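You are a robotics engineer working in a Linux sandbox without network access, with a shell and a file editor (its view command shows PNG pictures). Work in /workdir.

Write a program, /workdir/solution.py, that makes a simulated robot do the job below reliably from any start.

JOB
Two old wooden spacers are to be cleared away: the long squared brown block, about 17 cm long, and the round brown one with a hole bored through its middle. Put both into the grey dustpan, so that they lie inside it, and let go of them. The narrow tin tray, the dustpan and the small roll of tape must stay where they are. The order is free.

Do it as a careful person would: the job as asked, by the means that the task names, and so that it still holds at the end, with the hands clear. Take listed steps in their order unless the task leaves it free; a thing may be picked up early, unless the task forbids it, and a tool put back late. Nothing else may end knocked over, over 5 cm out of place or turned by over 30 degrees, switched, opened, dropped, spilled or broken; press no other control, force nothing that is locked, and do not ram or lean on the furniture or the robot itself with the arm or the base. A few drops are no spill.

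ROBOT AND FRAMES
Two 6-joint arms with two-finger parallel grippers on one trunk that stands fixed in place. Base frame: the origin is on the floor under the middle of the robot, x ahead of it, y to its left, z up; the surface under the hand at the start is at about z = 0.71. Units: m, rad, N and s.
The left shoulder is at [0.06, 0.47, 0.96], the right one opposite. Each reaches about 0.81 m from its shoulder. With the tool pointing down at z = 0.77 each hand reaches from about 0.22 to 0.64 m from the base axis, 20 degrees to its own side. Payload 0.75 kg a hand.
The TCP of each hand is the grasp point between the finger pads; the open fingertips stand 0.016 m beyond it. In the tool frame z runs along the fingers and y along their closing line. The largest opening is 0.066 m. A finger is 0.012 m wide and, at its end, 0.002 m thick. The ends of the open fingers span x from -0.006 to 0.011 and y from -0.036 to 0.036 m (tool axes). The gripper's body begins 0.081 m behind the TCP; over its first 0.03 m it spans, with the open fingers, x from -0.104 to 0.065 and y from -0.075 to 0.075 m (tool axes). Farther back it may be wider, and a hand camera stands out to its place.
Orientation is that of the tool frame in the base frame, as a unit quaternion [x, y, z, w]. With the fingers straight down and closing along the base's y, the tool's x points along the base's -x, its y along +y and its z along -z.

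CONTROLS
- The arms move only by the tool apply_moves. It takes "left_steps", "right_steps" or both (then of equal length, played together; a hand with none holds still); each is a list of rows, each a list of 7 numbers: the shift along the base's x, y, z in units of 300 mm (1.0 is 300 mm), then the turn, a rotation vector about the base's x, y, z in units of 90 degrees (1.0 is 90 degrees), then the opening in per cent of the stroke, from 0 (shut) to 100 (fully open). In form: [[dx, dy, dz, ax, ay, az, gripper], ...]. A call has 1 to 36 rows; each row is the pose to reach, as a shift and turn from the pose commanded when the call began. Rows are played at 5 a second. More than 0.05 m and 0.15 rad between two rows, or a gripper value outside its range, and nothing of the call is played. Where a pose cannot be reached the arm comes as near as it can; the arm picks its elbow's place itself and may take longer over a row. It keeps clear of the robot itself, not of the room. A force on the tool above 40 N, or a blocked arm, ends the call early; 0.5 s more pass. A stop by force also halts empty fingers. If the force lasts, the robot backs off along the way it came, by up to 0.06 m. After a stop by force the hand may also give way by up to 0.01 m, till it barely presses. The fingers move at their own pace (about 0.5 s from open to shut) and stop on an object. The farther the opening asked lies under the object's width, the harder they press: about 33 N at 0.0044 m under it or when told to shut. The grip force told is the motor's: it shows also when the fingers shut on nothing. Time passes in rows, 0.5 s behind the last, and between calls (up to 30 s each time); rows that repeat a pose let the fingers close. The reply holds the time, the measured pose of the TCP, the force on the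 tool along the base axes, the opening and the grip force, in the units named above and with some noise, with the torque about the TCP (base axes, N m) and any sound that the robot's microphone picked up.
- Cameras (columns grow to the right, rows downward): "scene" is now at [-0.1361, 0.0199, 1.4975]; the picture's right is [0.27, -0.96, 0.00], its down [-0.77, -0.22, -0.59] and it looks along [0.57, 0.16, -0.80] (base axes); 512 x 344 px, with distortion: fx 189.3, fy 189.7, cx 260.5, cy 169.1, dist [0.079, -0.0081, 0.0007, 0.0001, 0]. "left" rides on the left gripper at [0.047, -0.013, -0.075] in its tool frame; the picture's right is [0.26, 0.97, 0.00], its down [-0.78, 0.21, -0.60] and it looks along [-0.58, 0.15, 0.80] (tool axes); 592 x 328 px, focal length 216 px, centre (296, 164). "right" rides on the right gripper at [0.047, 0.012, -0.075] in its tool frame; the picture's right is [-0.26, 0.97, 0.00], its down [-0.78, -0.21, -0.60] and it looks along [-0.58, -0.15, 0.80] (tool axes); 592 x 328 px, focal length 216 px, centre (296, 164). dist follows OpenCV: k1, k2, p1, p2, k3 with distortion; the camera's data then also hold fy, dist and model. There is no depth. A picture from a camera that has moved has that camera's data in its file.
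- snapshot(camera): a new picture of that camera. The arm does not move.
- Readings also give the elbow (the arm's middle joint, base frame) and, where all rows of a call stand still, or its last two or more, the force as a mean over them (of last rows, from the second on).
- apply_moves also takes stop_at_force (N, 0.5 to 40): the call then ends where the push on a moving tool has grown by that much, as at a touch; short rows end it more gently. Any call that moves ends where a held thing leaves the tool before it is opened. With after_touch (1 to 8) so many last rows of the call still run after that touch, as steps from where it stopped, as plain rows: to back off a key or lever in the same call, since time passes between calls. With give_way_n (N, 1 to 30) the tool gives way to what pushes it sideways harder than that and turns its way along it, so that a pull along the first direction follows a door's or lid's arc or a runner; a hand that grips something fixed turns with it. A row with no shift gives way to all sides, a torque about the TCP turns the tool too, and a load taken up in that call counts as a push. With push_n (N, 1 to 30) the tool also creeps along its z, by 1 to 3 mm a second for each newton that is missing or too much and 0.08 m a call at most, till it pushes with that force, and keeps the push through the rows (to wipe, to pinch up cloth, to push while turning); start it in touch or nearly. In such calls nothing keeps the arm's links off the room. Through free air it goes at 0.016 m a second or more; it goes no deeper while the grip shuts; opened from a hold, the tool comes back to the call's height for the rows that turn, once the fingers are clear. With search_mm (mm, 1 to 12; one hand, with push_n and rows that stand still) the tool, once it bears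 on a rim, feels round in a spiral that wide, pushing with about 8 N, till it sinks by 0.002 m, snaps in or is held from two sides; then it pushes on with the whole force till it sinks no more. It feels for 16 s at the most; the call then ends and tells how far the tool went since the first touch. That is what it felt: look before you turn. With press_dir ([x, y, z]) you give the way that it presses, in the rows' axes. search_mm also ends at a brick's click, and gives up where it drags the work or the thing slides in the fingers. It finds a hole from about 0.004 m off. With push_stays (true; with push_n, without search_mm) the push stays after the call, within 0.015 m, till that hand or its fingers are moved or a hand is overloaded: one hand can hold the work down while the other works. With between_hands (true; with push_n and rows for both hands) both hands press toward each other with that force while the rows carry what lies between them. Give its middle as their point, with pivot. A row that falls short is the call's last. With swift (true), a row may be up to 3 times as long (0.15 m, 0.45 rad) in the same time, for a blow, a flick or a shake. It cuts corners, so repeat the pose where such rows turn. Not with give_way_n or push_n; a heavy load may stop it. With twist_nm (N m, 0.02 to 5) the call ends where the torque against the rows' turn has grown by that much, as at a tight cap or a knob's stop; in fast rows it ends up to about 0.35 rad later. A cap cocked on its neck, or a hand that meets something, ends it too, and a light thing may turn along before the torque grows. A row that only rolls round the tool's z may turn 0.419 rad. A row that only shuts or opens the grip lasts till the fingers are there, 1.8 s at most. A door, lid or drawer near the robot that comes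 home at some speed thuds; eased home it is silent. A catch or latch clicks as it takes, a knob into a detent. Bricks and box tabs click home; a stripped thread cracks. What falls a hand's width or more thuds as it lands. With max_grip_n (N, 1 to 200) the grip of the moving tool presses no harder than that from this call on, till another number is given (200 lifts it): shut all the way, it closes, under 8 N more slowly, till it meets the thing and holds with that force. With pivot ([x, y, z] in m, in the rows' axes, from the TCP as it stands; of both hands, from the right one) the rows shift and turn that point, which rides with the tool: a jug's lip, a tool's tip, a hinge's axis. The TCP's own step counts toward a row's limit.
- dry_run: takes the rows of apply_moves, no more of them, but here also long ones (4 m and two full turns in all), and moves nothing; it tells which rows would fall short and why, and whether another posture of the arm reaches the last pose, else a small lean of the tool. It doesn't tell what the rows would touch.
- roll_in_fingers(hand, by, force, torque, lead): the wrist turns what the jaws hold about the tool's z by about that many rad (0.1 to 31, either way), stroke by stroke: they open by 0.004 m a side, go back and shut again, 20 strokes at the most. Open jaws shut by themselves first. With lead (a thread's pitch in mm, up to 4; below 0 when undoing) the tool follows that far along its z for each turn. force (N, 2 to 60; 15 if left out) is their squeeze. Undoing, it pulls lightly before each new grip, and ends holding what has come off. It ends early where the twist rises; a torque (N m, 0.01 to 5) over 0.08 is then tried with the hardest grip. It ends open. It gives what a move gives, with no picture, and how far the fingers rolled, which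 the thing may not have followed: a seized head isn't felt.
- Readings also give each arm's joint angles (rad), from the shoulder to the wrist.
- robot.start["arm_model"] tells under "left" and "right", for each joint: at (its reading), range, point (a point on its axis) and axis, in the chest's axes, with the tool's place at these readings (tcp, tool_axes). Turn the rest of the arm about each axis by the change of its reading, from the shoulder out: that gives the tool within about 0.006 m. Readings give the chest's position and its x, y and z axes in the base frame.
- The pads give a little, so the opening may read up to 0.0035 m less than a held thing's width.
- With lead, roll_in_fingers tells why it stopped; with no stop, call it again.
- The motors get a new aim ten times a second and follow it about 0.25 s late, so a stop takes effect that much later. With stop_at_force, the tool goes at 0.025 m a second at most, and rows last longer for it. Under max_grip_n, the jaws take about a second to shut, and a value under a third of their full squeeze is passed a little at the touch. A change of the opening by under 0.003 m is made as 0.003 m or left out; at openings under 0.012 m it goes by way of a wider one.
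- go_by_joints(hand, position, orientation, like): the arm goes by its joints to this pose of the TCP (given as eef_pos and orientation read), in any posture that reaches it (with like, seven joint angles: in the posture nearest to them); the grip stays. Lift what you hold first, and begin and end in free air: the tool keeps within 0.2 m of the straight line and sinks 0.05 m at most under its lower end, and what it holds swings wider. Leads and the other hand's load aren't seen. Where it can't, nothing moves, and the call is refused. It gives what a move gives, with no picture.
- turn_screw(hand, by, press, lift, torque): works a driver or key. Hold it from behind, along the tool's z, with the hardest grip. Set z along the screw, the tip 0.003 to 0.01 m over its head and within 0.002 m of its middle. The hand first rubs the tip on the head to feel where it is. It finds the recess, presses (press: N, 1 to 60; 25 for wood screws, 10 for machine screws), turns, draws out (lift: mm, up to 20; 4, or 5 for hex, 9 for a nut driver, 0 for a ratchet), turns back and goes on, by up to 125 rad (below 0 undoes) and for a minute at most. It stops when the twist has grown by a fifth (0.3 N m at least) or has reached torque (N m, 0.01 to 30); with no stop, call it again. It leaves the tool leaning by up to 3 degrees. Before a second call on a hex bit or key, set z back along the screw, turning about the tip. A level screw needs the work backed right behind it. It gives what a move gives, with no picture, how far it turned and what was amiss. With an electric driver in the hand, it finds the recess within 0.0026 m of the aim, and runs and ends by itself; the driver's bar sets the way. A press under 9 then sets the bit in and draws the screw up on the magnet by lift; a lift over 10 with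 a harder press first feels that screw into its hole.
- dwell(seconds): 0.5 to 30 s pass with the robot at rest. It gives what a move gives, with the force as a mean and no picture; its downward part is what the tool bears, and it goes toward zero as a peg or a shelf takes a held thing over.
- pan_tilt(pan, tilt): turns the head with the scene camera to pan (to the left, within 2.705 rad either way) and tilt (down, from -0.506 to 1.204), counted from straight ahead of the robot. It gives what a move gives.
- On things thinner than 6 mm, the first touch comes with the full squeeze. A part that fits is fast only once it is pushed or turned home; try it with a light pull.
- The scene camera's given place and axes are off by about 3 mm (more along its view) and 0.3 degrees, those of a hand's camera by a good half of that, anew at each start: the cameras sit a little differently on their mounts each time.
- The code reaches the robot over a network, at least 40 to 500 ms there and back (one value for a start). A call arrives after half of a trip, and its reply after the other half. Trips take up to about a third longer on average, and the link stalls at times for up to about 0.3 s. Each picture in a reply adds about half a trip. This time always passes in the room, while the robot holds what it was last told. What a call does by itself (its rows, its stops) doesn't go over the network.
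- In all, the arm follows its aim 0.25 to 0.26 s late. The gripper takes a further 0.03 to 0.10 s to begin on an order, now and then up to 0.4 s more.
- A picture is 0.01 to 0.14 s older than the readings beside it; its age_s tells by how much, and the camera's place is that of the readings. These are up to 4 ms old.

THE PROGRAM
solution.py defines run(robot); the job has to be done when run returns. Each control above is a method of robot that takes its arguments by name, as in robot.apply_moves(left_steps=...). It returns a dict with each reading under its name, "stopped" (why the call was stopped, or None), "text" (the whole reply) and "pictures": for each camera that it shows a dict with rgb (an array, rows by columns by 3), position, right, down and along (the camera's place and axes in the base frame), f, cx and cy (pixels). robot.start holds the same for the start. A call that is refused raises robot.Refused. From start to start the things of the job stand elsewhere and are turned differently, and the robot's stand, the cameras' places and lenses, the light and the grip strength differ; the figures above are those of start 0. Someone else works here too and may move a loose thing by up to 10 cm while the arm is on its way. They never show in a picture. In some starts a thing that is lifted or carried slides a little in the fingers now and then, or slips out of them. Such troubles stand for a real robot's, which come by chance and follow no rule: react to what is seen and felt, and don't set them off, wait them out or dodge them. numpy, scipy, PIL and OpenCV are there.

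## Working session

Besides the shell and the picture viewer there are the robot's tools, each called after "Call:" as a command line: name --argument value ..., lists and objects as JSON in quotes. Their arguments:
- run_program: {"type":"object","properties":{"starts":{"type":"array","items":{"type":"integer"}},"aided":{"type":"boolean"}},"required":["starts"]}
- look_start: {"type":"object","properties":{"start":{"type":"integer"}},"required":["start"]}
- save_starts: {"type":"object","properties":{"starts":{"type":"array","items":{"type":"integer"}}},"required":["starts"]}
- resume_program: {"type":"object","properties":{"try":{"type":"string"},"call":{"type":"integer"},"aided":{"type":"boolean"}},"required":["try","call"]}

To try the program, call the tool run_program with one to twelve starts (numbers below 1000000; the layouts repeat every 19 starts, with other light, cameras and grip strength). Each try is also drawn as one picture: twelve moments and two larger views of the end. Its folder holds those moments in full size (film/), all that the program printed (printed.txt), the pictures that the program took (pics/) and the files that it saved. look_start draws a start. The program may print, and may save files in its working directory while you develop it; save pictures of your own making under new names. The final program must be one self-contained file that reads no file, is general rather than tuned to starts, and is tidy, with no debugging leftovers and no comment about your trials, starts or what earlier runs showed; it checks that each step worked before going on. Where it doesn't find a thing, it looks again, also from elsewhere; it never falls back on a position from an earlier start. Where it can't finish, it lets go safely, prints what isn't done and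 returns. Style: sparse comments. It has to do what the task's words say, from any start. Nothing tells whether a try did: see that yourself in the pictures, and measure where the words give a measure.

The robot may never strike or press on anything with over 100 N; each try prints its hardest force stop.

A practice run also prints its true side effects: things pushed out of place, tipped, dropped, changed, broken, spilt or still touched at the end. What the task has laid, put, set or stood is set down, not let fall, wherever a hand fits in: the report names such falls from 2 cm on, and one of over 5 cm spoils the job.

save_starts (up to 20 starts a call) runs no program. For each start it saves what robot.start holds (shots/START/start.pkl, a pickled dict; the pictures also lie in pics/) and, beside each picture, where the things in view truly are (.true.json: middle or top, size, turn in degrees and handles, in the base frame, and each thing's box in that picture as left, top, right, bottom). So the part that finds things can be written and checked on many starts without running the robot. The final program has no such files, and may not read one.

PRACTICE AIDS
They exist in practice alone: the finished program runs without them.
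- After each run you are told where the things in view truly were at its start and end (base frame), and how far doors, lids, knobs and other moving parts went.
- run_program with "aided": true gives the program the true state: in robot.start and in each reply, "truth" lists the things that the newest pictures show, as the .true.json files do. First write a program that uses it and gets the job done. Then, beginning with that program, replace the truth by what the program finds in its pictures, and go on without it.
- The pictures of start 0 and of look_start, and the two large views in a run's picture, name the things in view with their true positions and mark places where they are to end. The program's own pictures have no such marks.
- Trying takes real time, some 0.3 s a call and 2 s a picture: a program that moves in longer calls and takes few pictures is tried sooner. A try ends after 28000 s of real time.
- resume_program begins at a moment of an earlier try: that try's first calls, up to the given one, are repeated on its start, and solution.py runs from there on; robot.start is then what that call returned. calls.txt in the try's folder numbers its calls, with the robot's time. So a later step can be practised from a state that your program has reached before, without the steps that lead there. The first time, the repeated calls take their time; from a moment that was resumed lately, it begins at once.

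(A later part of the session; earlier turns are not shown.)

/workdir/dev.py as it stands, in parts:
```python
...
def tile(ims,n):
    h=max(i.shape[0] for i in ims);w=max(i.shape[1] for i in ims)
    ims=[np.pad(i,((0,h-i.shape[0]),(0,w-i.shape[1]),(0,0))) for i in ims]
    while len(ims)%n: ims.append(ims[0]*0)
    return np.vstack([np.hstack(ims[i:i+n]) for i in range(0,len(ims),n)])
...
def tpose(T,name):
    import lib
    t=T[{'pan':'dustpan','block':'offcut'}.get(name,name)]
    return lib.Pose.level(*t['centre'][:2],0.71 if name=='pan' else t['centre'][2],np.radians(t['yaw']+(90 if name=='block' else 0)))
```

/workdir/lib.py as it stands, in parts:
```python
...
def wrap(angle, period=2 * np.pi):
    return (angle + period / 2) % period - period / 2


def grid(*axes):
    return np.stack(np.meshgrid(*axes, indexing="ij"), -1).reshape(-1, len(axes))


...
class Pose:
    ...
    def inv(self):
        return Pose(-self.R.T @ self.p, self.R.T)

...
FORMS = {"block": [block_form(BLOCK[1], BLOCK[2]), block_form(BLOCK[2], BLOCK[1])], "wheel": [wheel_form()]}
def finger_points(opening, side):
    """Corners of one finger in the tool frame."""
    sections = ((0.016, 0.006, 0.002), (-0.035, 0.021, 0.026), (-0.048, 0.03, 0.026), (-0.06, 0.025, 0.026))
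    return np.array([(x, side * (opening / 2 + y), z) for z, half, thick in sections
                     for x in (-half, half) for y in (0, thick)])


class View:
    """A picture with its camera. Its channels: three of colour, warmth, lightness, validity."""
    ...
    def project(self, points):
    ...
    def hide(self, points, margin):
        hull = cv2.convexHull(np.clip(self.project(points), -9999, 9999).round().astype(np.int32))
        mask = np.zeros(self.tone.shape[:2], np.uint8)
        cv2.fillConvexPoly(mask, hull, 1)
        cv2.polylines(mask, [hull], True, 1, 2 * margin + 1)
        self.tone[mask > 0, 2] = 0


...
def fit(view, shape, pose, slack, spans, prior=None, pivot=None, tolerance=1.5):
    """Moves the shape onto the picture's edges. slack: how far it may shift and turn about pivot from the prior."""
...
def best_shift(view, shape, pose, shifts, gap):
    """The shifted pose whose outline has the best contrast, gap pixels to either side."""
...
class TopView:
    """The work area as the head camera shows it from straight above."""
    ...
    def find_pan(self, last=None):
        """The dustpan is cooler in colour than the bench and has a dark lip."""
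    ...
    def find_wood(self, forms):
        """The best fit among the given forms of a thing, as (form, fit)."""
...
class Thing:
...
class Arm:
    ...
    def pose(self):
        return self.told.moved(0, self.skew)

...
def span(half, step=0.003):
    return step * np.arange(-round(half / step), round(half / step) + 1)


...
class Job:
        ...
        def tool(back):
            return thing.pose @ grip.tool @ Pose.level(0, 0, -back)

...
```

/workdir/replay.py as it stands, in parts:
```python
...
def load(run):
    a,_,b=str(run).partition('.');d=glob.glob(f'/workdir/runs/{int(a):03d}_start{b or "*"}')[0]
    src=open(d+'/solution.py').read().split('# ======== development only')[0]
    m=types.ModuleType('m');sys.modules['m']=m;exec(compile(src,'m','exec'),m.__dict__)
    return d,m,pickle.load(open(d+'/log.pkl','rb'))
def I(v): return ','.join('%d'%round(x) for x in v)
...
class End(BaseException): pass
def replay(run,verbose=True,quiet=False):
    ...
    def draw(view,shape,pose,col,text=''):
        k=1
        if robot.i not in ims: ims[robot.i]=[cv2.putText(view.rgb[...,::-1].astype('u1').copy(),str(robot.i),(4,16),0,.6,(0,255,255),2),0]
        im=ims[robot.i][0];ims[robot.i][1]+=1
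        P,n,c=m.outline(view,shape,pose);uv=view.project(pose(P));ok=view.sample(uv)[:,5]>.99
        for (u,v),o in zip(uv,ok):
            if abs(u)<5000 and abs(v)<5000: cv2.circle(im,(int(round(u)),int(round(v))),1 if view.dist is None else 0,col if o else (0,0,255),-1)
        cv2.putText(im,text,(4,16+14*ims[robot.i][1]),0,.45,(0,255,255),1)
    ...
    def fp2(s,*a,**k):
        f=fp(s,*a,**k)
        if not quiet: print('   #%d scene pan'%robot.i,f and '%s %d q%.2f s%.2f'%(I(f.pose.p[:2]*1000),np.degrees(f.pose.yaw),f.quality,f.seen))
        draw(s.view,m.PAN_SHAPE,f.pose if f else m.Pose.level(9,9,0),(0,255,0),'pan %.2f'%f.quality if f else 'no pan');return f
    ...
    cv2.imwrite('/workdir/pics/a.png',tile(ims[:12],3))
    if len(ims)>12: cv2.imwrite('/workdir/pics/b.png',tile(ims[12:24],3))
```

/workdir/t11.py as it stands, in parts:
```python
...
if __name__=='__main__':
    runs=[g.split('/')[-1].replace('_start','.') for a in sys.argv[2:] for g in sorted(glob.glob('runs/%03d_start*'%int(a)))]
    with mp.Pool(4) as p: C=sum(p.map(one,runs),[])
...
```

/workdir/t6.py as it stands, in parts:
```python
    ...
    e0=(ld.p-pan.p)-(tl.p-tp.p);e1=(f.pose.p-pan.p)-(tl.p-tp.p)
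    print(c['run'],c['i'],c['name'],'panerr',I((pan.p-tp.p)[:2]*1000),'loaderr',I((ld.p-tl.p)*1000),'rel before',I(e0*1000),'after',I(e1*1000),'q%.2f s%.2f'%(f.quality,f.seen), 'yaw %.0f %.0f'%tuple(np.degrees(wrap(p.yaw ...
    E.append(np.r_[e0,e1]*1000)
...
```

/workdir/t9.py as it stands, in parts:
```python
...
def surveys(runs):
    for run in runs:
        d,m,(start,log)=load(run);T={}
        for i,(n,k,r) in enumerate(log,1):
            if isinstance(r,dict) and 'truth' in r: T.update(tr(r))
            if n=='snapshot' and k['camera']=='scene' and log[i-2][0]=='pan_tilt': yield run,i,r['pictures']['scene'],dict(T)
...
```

View /workdir/pics/a.png

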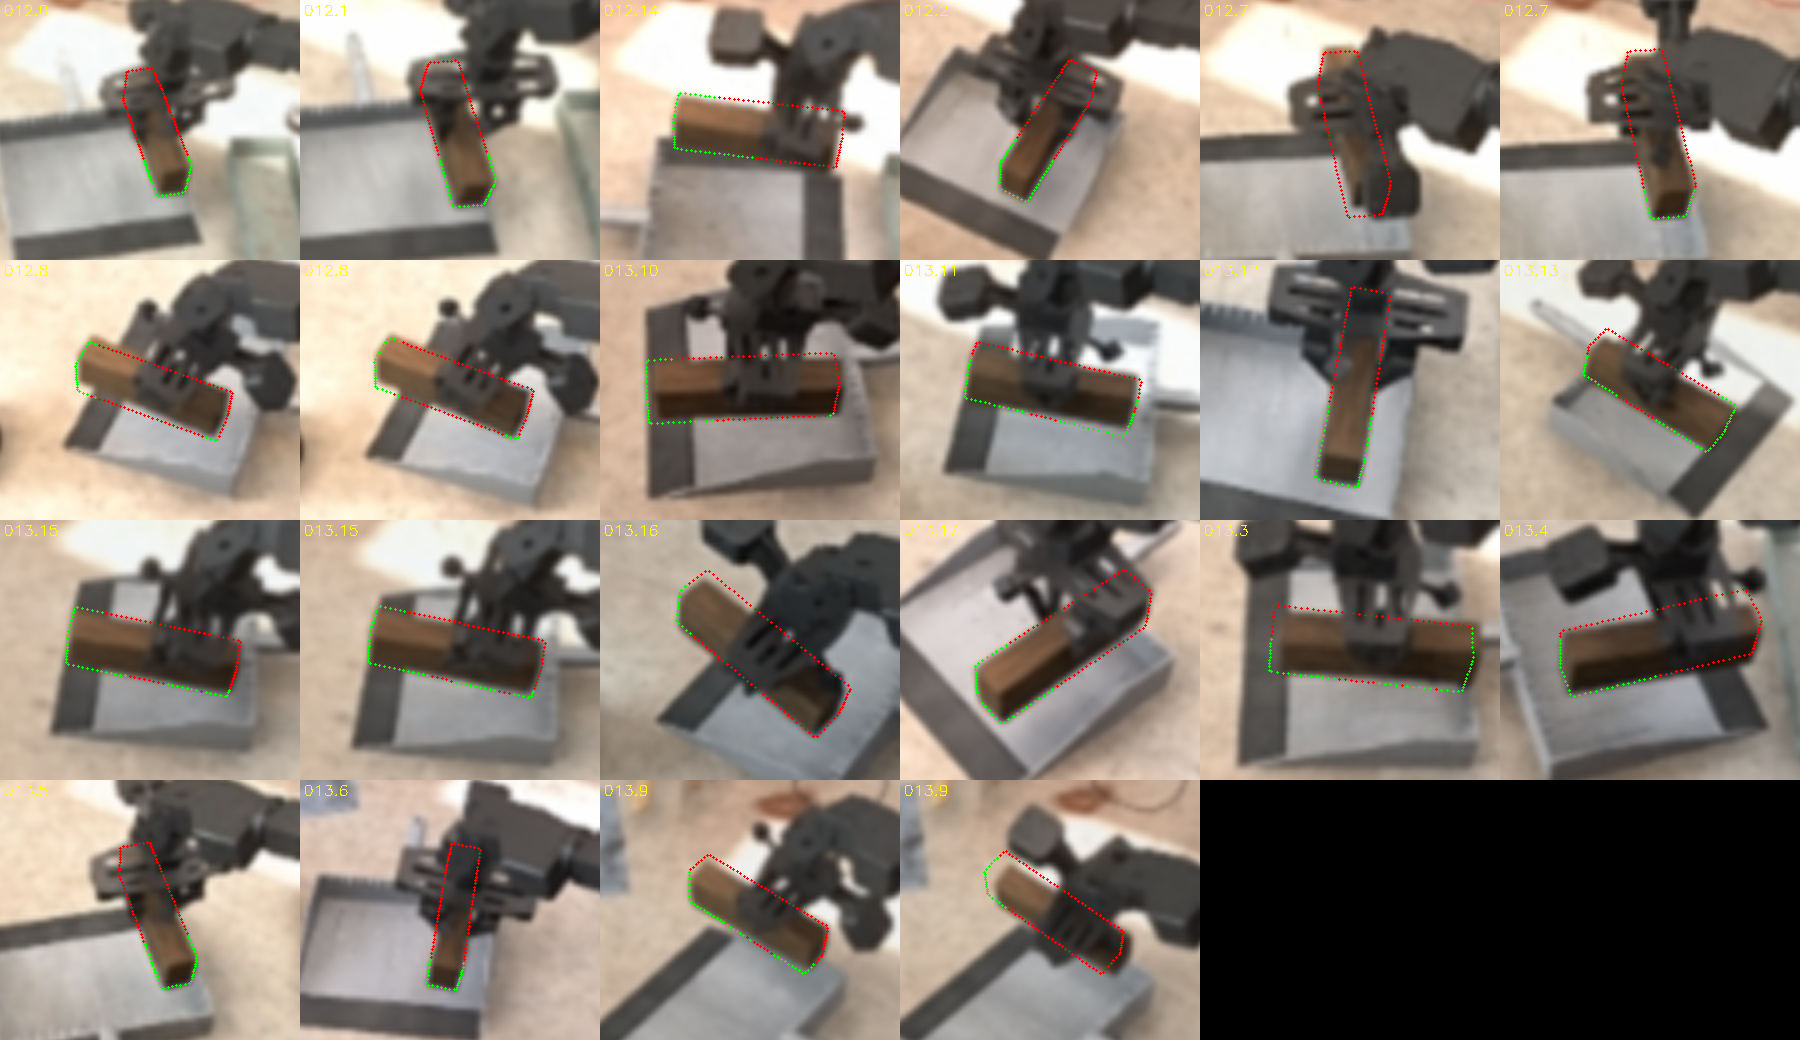

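```bash
cd /workdir && cat > t12.py <<'E'
from replay import *
from lib import *
C=sum((pickle.load(open(f,'rb')) for f in sys.argv[1:]),[])
def test(mode,zs,show=False,search=0.021):
  out=[];E=[]
  for c in C:
    v=View(c['pic']);tool=Pose(*c['tool']);ld=Pose(*c['load']);pan=Pose(*c['pan']);form=FORMS[c['name']][0]
    tp=tpose(c['T'],'pan');tl=tpose(c['T'],c['name'])
    if mode>=1:
        for s in(-1,1): v.hide(tool(finger_points(c['opening'],s)),0)
    if mode>=2:
        v.hide(tool(grid((-.02,.02),(-.075,.075),(-.075,-.1))),0)
    for k,t in c['things'].items():
        if k!=c['name']: v.hide(Thing(FORMS[k][0],Pose(*t)).corners,0)
    sh=grid(span(search),span(search),[0])
    _,st=best_shift(v,form.shape,ld,sh,1.5)
    f=fit(v,form.shape,st,(0.012,0.012,zs,0.03,0.03,0.04 if c['name']=='block' else 1e-4),(3,2,2,2),prior=ld,tolerance=1.0)
    e0=((ld.p-pan.p)-(tl.p-tp.p))@tp.R;e1=((f.pose.p-pan.p)-(tl.p-tp.p))@tp.R
    if show: print(c['run'],c['i'],c['name'],'rel before',I(e0*1000),'after',I(e1*1000),'q%.2f s%.2f'%(f.quality,f.seen), 'yaw %.0f %.0f'%tuple(np.degrees(wrap(p.yaw-tl.yaw-pan.yaw+tp.yaw,np.pi)) for p in(ld,f.pose)) if c['name']=='block' else '')
    E.append(np.r_[e0,e1,c['name']=='block']*1000)
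    im=draw(v,form.shape,f.pose,None,4);cc=(v.project(ld.p)*4).astype(int);out.append((c['name'],cv2.putText(im[cc[1]-130:cc[1]+130,cc[0]-150:cc[0]+150].copy(),c['run'],(3,15),0,.5,(0,255,255))))
  E=np.array(E)
  for k in(1000,0): print(mode,zs,np.mean(E[E[:,6]==k],0)[:6],np.std(E[E[:,6]==k],0)[:6],np.abs(E[E[:,6]==k]).max(0)[3:6])
  cv2.imwrite('pics/a.png',tile([o for n,o in out if n=='block'][:24],6))
  cv2.imwrite('pics/b.png',tile([o for n,o in out if n=='wheel'][:24],6))
for mode in(0,1,2):
  for zs in(0.001,0.003): test(mode,zs)
test(1,0.001,True)
E
python3 t12.py h3.pkl
```

```text
0 0.001 [ 1.7  0.9 -1.9 -0.6 -0.9 -2. ] [8.2 3.6 3.3 3.8 4.  3.3] [10.   8.   8.8]
0 0.001 [ 1.1  1.3  0.9 -0.4 -0.4  0.9] [6.3 4.6 3.7 3.6 2.2 3.7] [10.8  5.7  8.4]
0 0.003 [ 1.7  0.9 -1.9 -0.5 -0.9 -2.2] [8.2 3.6 3.3 3.8 4.2 3.2] [10.1  8.5  9.8]
0 0.003 [ 1.1  1.3  0.9 -0.3 -0.4  0.6] [6.3 4.6 3.7 3.5 2.  3.4] [10.2  4.6  8.2]
1 0.001 [ 1.7  0.9 -1.9 -0.5 -0.8 -2. ] [8.2 3.6 3.3 3.9 4.1 3.3] [10.   8.   8.8]
1 0.001 [ 1.1  1.3  0.9 -0.1 -0.4  0.9] [6.3 4.6 3.7 3.5 2.2 3.7] [10.7  5.8  8.4]
1 0.003 [ 1.7  0.9 -1.9 -0.4 -0.8 -2.1] [8.2 3.6 3.3 3.9 4.2 3.2] [10.1  8.5  9.7]
1 0.003 [ 1.1  1.3  0.9 -0.  -0.5  0.6] [6.3 4.6 3.7 3.4 2.  3.5] [10.1  4.8  8.1]
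2 0.001 [ 1.7  0.9 -1.9 -0.2 -0.5 -2. ] [8.2 3.6 3.3 3.7 4.3 3.3] [10.   9.6  8.8]
2 0.001 [ 1.1  1.3  0.9 -0.1 -0.4  0.9] [6.3 4.6 3.7 3.4 2.1 3.7] [10.6  5.7  8.4]
2 0.003 [ 1.7  0.9 -1.9 -0.2 -0.5 -2.1] [8.2 3.6 3.3 3.8 4.4 3.2] [10.1 10.1  9.3]
2 0.003 [ 1.1  1.3  0.9  0.  -0.5  0.6] [6.3 4.6 3.7 3.4 1.9 3.6] [10.   4.7  8.2]
012.0 21 block rel before -2,-3,-2 after -7,0,-2 q0.86 s0.56 yaw 0 1
012.0 89 wheel rel before 2,2,1 after 3,3,1 q0.69 s0.36 
012.1 22 block rel before -7,-1,-4 after -9,3,-4 q0.76 s0.57 yaw -0 0
012.1 84 wheel rel before -5,-1,-2 after -1,0,-2 q0.92 s0.34 
012.14 20 block rel before -3,10,-9 after 0,8,-9 q0.72 s0.78 yaw 4 2
012.14 58 wheel rel before 11,5,3 after 1,-1,3 q1.00 s0.23 
012.2 23 block rel before 2,8,0 after -2,3,1 q0.89 s0.61 yaw -1 -1
012.2 57 wheel rel before -1,9,0 after -1,0,0 q0.87 s0.42 
012.7 25 block rel before -9,0,-3 after 0,-4,-3 q0.56 s0.62 yaw 0 1
012.7 60 block rel before 4,1,-1 after 2,-1,-1 q0.86 s0.62 yaw -1 0
012.7 104 wheel rel before -8,-2,8 after -11,-3,8 q0.96 s0.64 
012.8 21 block rel before -1,2,-8 after 2,-7,-8 q1.00 s0.71 yaw 3 1
012.8 32 block rel before -1,1,-8 after 2,-7,-8 q0.99 s0.71 yaw 3 1
012.8 64 wheel rel before 2,-1,-3 after 0,-3,-3 q0.93 s0.69 
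013.10 20 block rel before -2,4,0 after 4,-1,0 q0.74 s0.76 yaw 2 1
013.10 55 wheel rel before 0,3,-1 after 2,-1,-1 q0.85 s0.62 
013.11 60 block rel before -2,3,-1 after 1,-3,-1 q0.77 s0.76 yaw -4 -1
013.11 124 wheel rel before -3,0,5 after 1,6,5 q0.94 s0.76 
013.12 42 block rel before 9,1,-3 after -1,1,-3 q0.71 s0.62 yaw -1 -1
013.12 76 wheel rel before 10,4,5 after 4,1,5 q0.54 s0.49 
013.13 22 block rel before -6,4,-4 after -2,8,-4 q0.91 s0.75 yaw -4 -3
013.13 100 wheel rel before -4,4,-1 after 1,1,-1 q0.96 s0.56 
013.15 20 block rel before 3,-3,-1 after 3,-4,-1 q0.95 s0.75 yaw -2 -1
013.15 31 block rel before 3,-3,-1 after 0,-4,-1 q0.95 s0.76 yaw -2 -1
013.15 100 wheel rel before 3,-5,2 after 1,0,2 q0.99 s0.72 
013.16 21 block rel before 6,2,6 after -2,1,6 q0.68 s0.72 yaw 0 1
013.16 51 wheel rel before -3,-5,1 after 1,0,1 q0.94 s0.70 
013.17 23 block rel before 12,-3,-1 after -2,-4,-1 q0.71 s0.69 yaw -1 0
013.17 75 wheel rel before 3,2,0 after 1,-2,0 q0.94 s0.74 
013.3 20 block rel before 24,2,0 after 2,-3,0 q0.84 s0.75 yaw -1 1
013.4 23 block rel before -6,1,-3 after 3,5,-3 q0.81 s0.75 yaw 5 3
013.4 66 wheel rel before 1,-9,5 after -2,-3,5 q0.92 s0.66 
013.5 21 block rel before 7,2,0 after 5,0,0 q0.83 s0.64 yaw -1 -1
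013.5 56 wheel rel before 7,6,0 after 0,-1,0 q0.99 s0.56 
013.6 23 block rel before -14,-5,-3 after -10,-2,-3 q0.62 s0.65 yaw 1 1
013.6 57 wheel rel before -10,6,-8 after -6,-1,-8 q0.81 s0.42 
013.9 23 block rel before 9,-1,0 after 4,-3,0 q0.84 s0.75 yaw -3 -2
013.9 64 block rel before 11,-1,2 after -3,-3,2 q0.77 s0.70 yaw -2 -1
013.9 101 wheel rel before 13,4,0 after 2,-2,0 q0.93 s0.41 
1 0.001 [ 1.7  0.9 -1.9 -0.5 -0.8 -2. ] [8.2 3.6 3.3 3.9 4.1 3.3] [10.   8.   8.8]
1 0.001 [ 1.1  1.3  0.9 -0.1 -0.4  0.9] [6.3 4.6 3.7 3.5 2.2 3.7] [10.7  5.8  8.4]
```

```bash
cd /workdir && cat > t13.py <<'E'
from t9 import *
runs=[g.split('/')[-1].replace('_start','.') for a in sys.argv[2:] for g in sorted(glob.glob('runs/%03d_start*'%int(a)))]
C=[]
for run in runs:
    last=None
    for _,i,pic,T in surveys([run]):
        key=tuple(np.round(np.r_[T['offcut']['centre'],T['wheel']['centre']],2))
        if key!=last: C.append((run,i,pic,T))
        last=key
pickle.dump(C,open(sys.argv[1],'wb'));print(len(C))
E
python3 t13.py s1.pkl 10 12 13; cat > t14.py <<'E'
from replay import *
from lib import *
C=pickle.load(open('s1.pkl','rb'));out=[];E=[]
for run,i,pic,T in C:
    tp=tpose(T,'pan');tb=tpose(T,'block');l=tp.inv()@tb
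    if not(abs(l.p[0]-.05)<.04 and abs(l.p[1])<.12 and l.p[2]<.035): continue
    top=TopView(View(pic));form,f=top.find_wood(FORMS['block'])
    im=draw(top.view,form.shape,f.pose,None,6)
    top.view.hide(Thing(form,f.pose).corners,1);top.view.hide(Thing(FORMS['wheel'][0],tpose(T,'wheel')).corners,2)
    p=top.find_pan(tp).pose;e=(p.inv()@f.pose).p-l.p;ey=np.degrees(wrap(f.pose.yaw-p.yaw-l.yaw,np.pi))
    print(run,i,'true',I(l.p*1000),'err',I(e*1000),'yaw %.0f q %.2f'%(ey,f.quality),form.width);E.append(e*1000)
    if np.abs(e[:2]).max()>.008:
        cc=(top.view.project(tb.p)*6).astype(int);out.append(cv2.putText(im[cc[1]-170:cc[1]+170,cc[0]-200:cc[0]+200].copy(),run,(3,15),0,.5,(0,255,255)))
print(np.mean(E,0),np.std(E,0));cv2.imwrite('pics/a.png',tile(out[:12],4))
E
python3 t14.py
```

```text
105
010.0 134 true 54,84,30 err -8,5,-3 yaw -0 q 0.74 0.035
010.0 172 true 54,84,30 err -8,6,-3 yaw -0 q 0.75 0.035
010.1 40 true 61,75,31 err -8,1,-4 yaw 0 q 0.92 0.035
010.1 64 true 61,75,31 err -7,2,-4 yaw -0 q 0.91 0.035
010.1 84 true 61,75,31 err -8,1,-4 yaw 0 q 0.90 0.035
010.1 106 true 61,75,31 err -7,1,-4 yaw 0 q 0.90 0.035
010.3 38 true 43,70,30 err 1,-3,-3 yaw -1 q 0.97 0.035
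010.3 76 true 43,70,30 err 1,-4,-3 yaw -1 q 0.93 0.035
010.4 45 true 57,-74,31 err 2,2,-4 yaw 2 q 0.86 0.035
010.4 60 true 57,-74,31 err 2,2,-4 yaw 2 q 0.86 0.035
010.4 99 true 58,-77,31 err 2,5,-4 yaw 1 q 0.88 0.035
010.5 37 true 48,-79,30 err 2,-1,-3 yaw -1 q 0.81 0.035
010.5 73 true 48,-78,30 err 4,-1,-3 yaw -1 q 0.81 0.035
010.6 44 true 73,102,31 err 4,1,-4 yaw -0 q 0.93 0.035
010.6 82 true 74,103,31 err 4,1,-4 yaw 1 q 0.97 0.035
010.7 54 true 69,-46,31 err 7,0,-4 yaw -1 q 0.88 0.035
010.7 69 true 74,14,31 err 10,-1,-4 yaw 0 q 0.97 0.035
010.8 38 true 58,72,31 err 1,-4,-4 yaw -1 q 0.84 0.035
010.8 53 true 58,72,31 err 1,-4,-4 yaw -1 q 0.83 0.035
010.8 78 true 62,78,31 err 0,-4,-4 yaw -0 q 0.88 0.035
010.9 58 true 57,-79,31 err 14,-5,-4 yaw 3 q 0.75 0.035
010.9 96 true 58,-75,31 err 14,-6,-4 yaw 2 q 0.63 0.035
012.0 37 true 51,73,30 err -5,2,-3 yaw -0 q 0.94 0.035
012.0 71 true 51,73,30 err -5,2,-3 yaw -1 q 0.95 0.035
012.0 102 true 53,74,30 err -6,-1,-3 yaw 0 q 0.91 0.035
012.1 37 true 52,72,30 err -6,1,-3 yaw -1 q 0.95 0.035
012.1 53 true 52,72,30 err -5,1,-3 yaw -1 q 0.96 0.035
012.1 65 true 52,72,30 err -5,0,-3 yaw -1 q 0.96 0.035
012.1 100 true 53,74,30 err -5,0,-3 yaw -1 q 0.96 0.035
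012.14 35 true 47,62,30 err -1,4,-3 yaw 4 q 0.87 0.035
012.14 71 true 47,61,30 err -1,4,-3 yaw 4 q 0.69 0.035
012.2 39 true 48,66,30 err -4,1,-3 yaw 1 q 0.90 0.035
012.2 71 true 49,67,30 err -4,1,-3 yaw 1 q 0.90 0.035
012.7 41 true 57,-68,31 err 9,-1,-4 yaw -1 q 0.88 0.035
012.7 74 true 50,-76,30 err 4,-2,-3 yaw -0 q 0.84 0.035
012.7 86 true 50,-76,30 err 4,-2,-3 yaw -0 q 0.84 0.035
012.7 120 true 51,-75,30 err 6,0,-3 yaw -0 q 0.81 0.035
012.8 45 true 58,69,31 err 2,-4,-4 yaw -2 q 0.88 0.035
012.8 78 true 59,64,31 err 1,-4,-4 yaw -1 q 0.89 0.035
013.10 37 true 49,67,30 err -1,-4,-3 yaw -2 q 0.95 0.035
013.10 69 true 49,66,30 err -1,-4,-3 yaw -1 q 0.93 0.035
013.11 76 true 55,68,30 err 0,-6,-3 yaw -2 q 0.98 0.035
013.11 107 true 55,68,30 err 0,-6,-3 yaw -2 q 0.98 0.035
013.11 138 true 56,65,30 err 1,-5,-3 yaw -2 q 0.98 0.035
013.12 57 true 49,70,30 err -4,3,-3 yaw 1 q 1.00 0.035
013.12 90 true 48,72,30 err -3,2,-3 yaw 1 q 0.98 0.035
013.13 37 true 50,-83,30 err -8,1,-3 yaw -0 q 0.68 0.035
013.13 50 true 50,-83,30 err -8,2,-3 yaw -1 q 0.71 0.035
013.13 82 true 50,-83,30 err -8,2,-3 yaw -1 q 0.70 0.035
013.13 116 true 51,-83,30 err -8,1,-3 yaw 1 q 0.72 0.035
013.15 48 true 50,70,30 err 1,-5,-3 yaw -1 q 0.85 0.035
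013.15 79 true 50,70,30 err 1,-5,-3 yaw -1 q 0.86 0.035
013.15 116 true 51,69,30 err 0,-5,-3 yaw -0 q 0.85 0.035
013.16 34 true 51,66,30 err 8,-4,-3 yaw -2 q 0.84 0.035
013.16 66 true 52,63,30 err 7,-5,-3 yaw -1 q 0.82 0.035
013.17 39 true 51,76,30 err -5,-3,-3 yaw -2 q 0.94 0.035
013.17 57 true 51,76,30 err -5,-3,-3 yaw -2 q 0.92 0.035
013.17 89 true 52,77,30 err -6,-4,-3 yaw -2 q 0.88 0.035
013.4 38 true 43,-81,30 err 2,3,-3 yaw 1 q 0.83 0.035
013.4 50 true 43,-81,30 err 2,2,-3 yaw 1 q 0.83 0.035
013.4 81 true 43,-81,30 err 2,5,-3 yaw 0 q 0.87 0.035
013.5 38 true 50,-67,30 err 6,-1,-3 yaw -1 q 0.83 0.035
013.5 72 true 51,-66,30 err 5,1,-3 yaw -2 q 0.80 0.035
013.6 39 true 56,78,30 err -7,0,-3 yaw 2 q 0.86 0.035
013.6 71 true 56,76,30 err -7,1,-3 yaw 2 q 0.94 0.035
013.9 36 true 53,-73,30 err 10,-4,-3 yaw -1 q 0.68 0.035
013.9 82 true 48,-78,30 err 14,-8,-3 yaw 5 q 0.66 0.035
013.9 115 true 48,-77,30 err 15,-6,-3 yaw 5 q 0.56 0.035
[ 0.1 -0.9 -3.3] [6.1 3.3 0.4]
```

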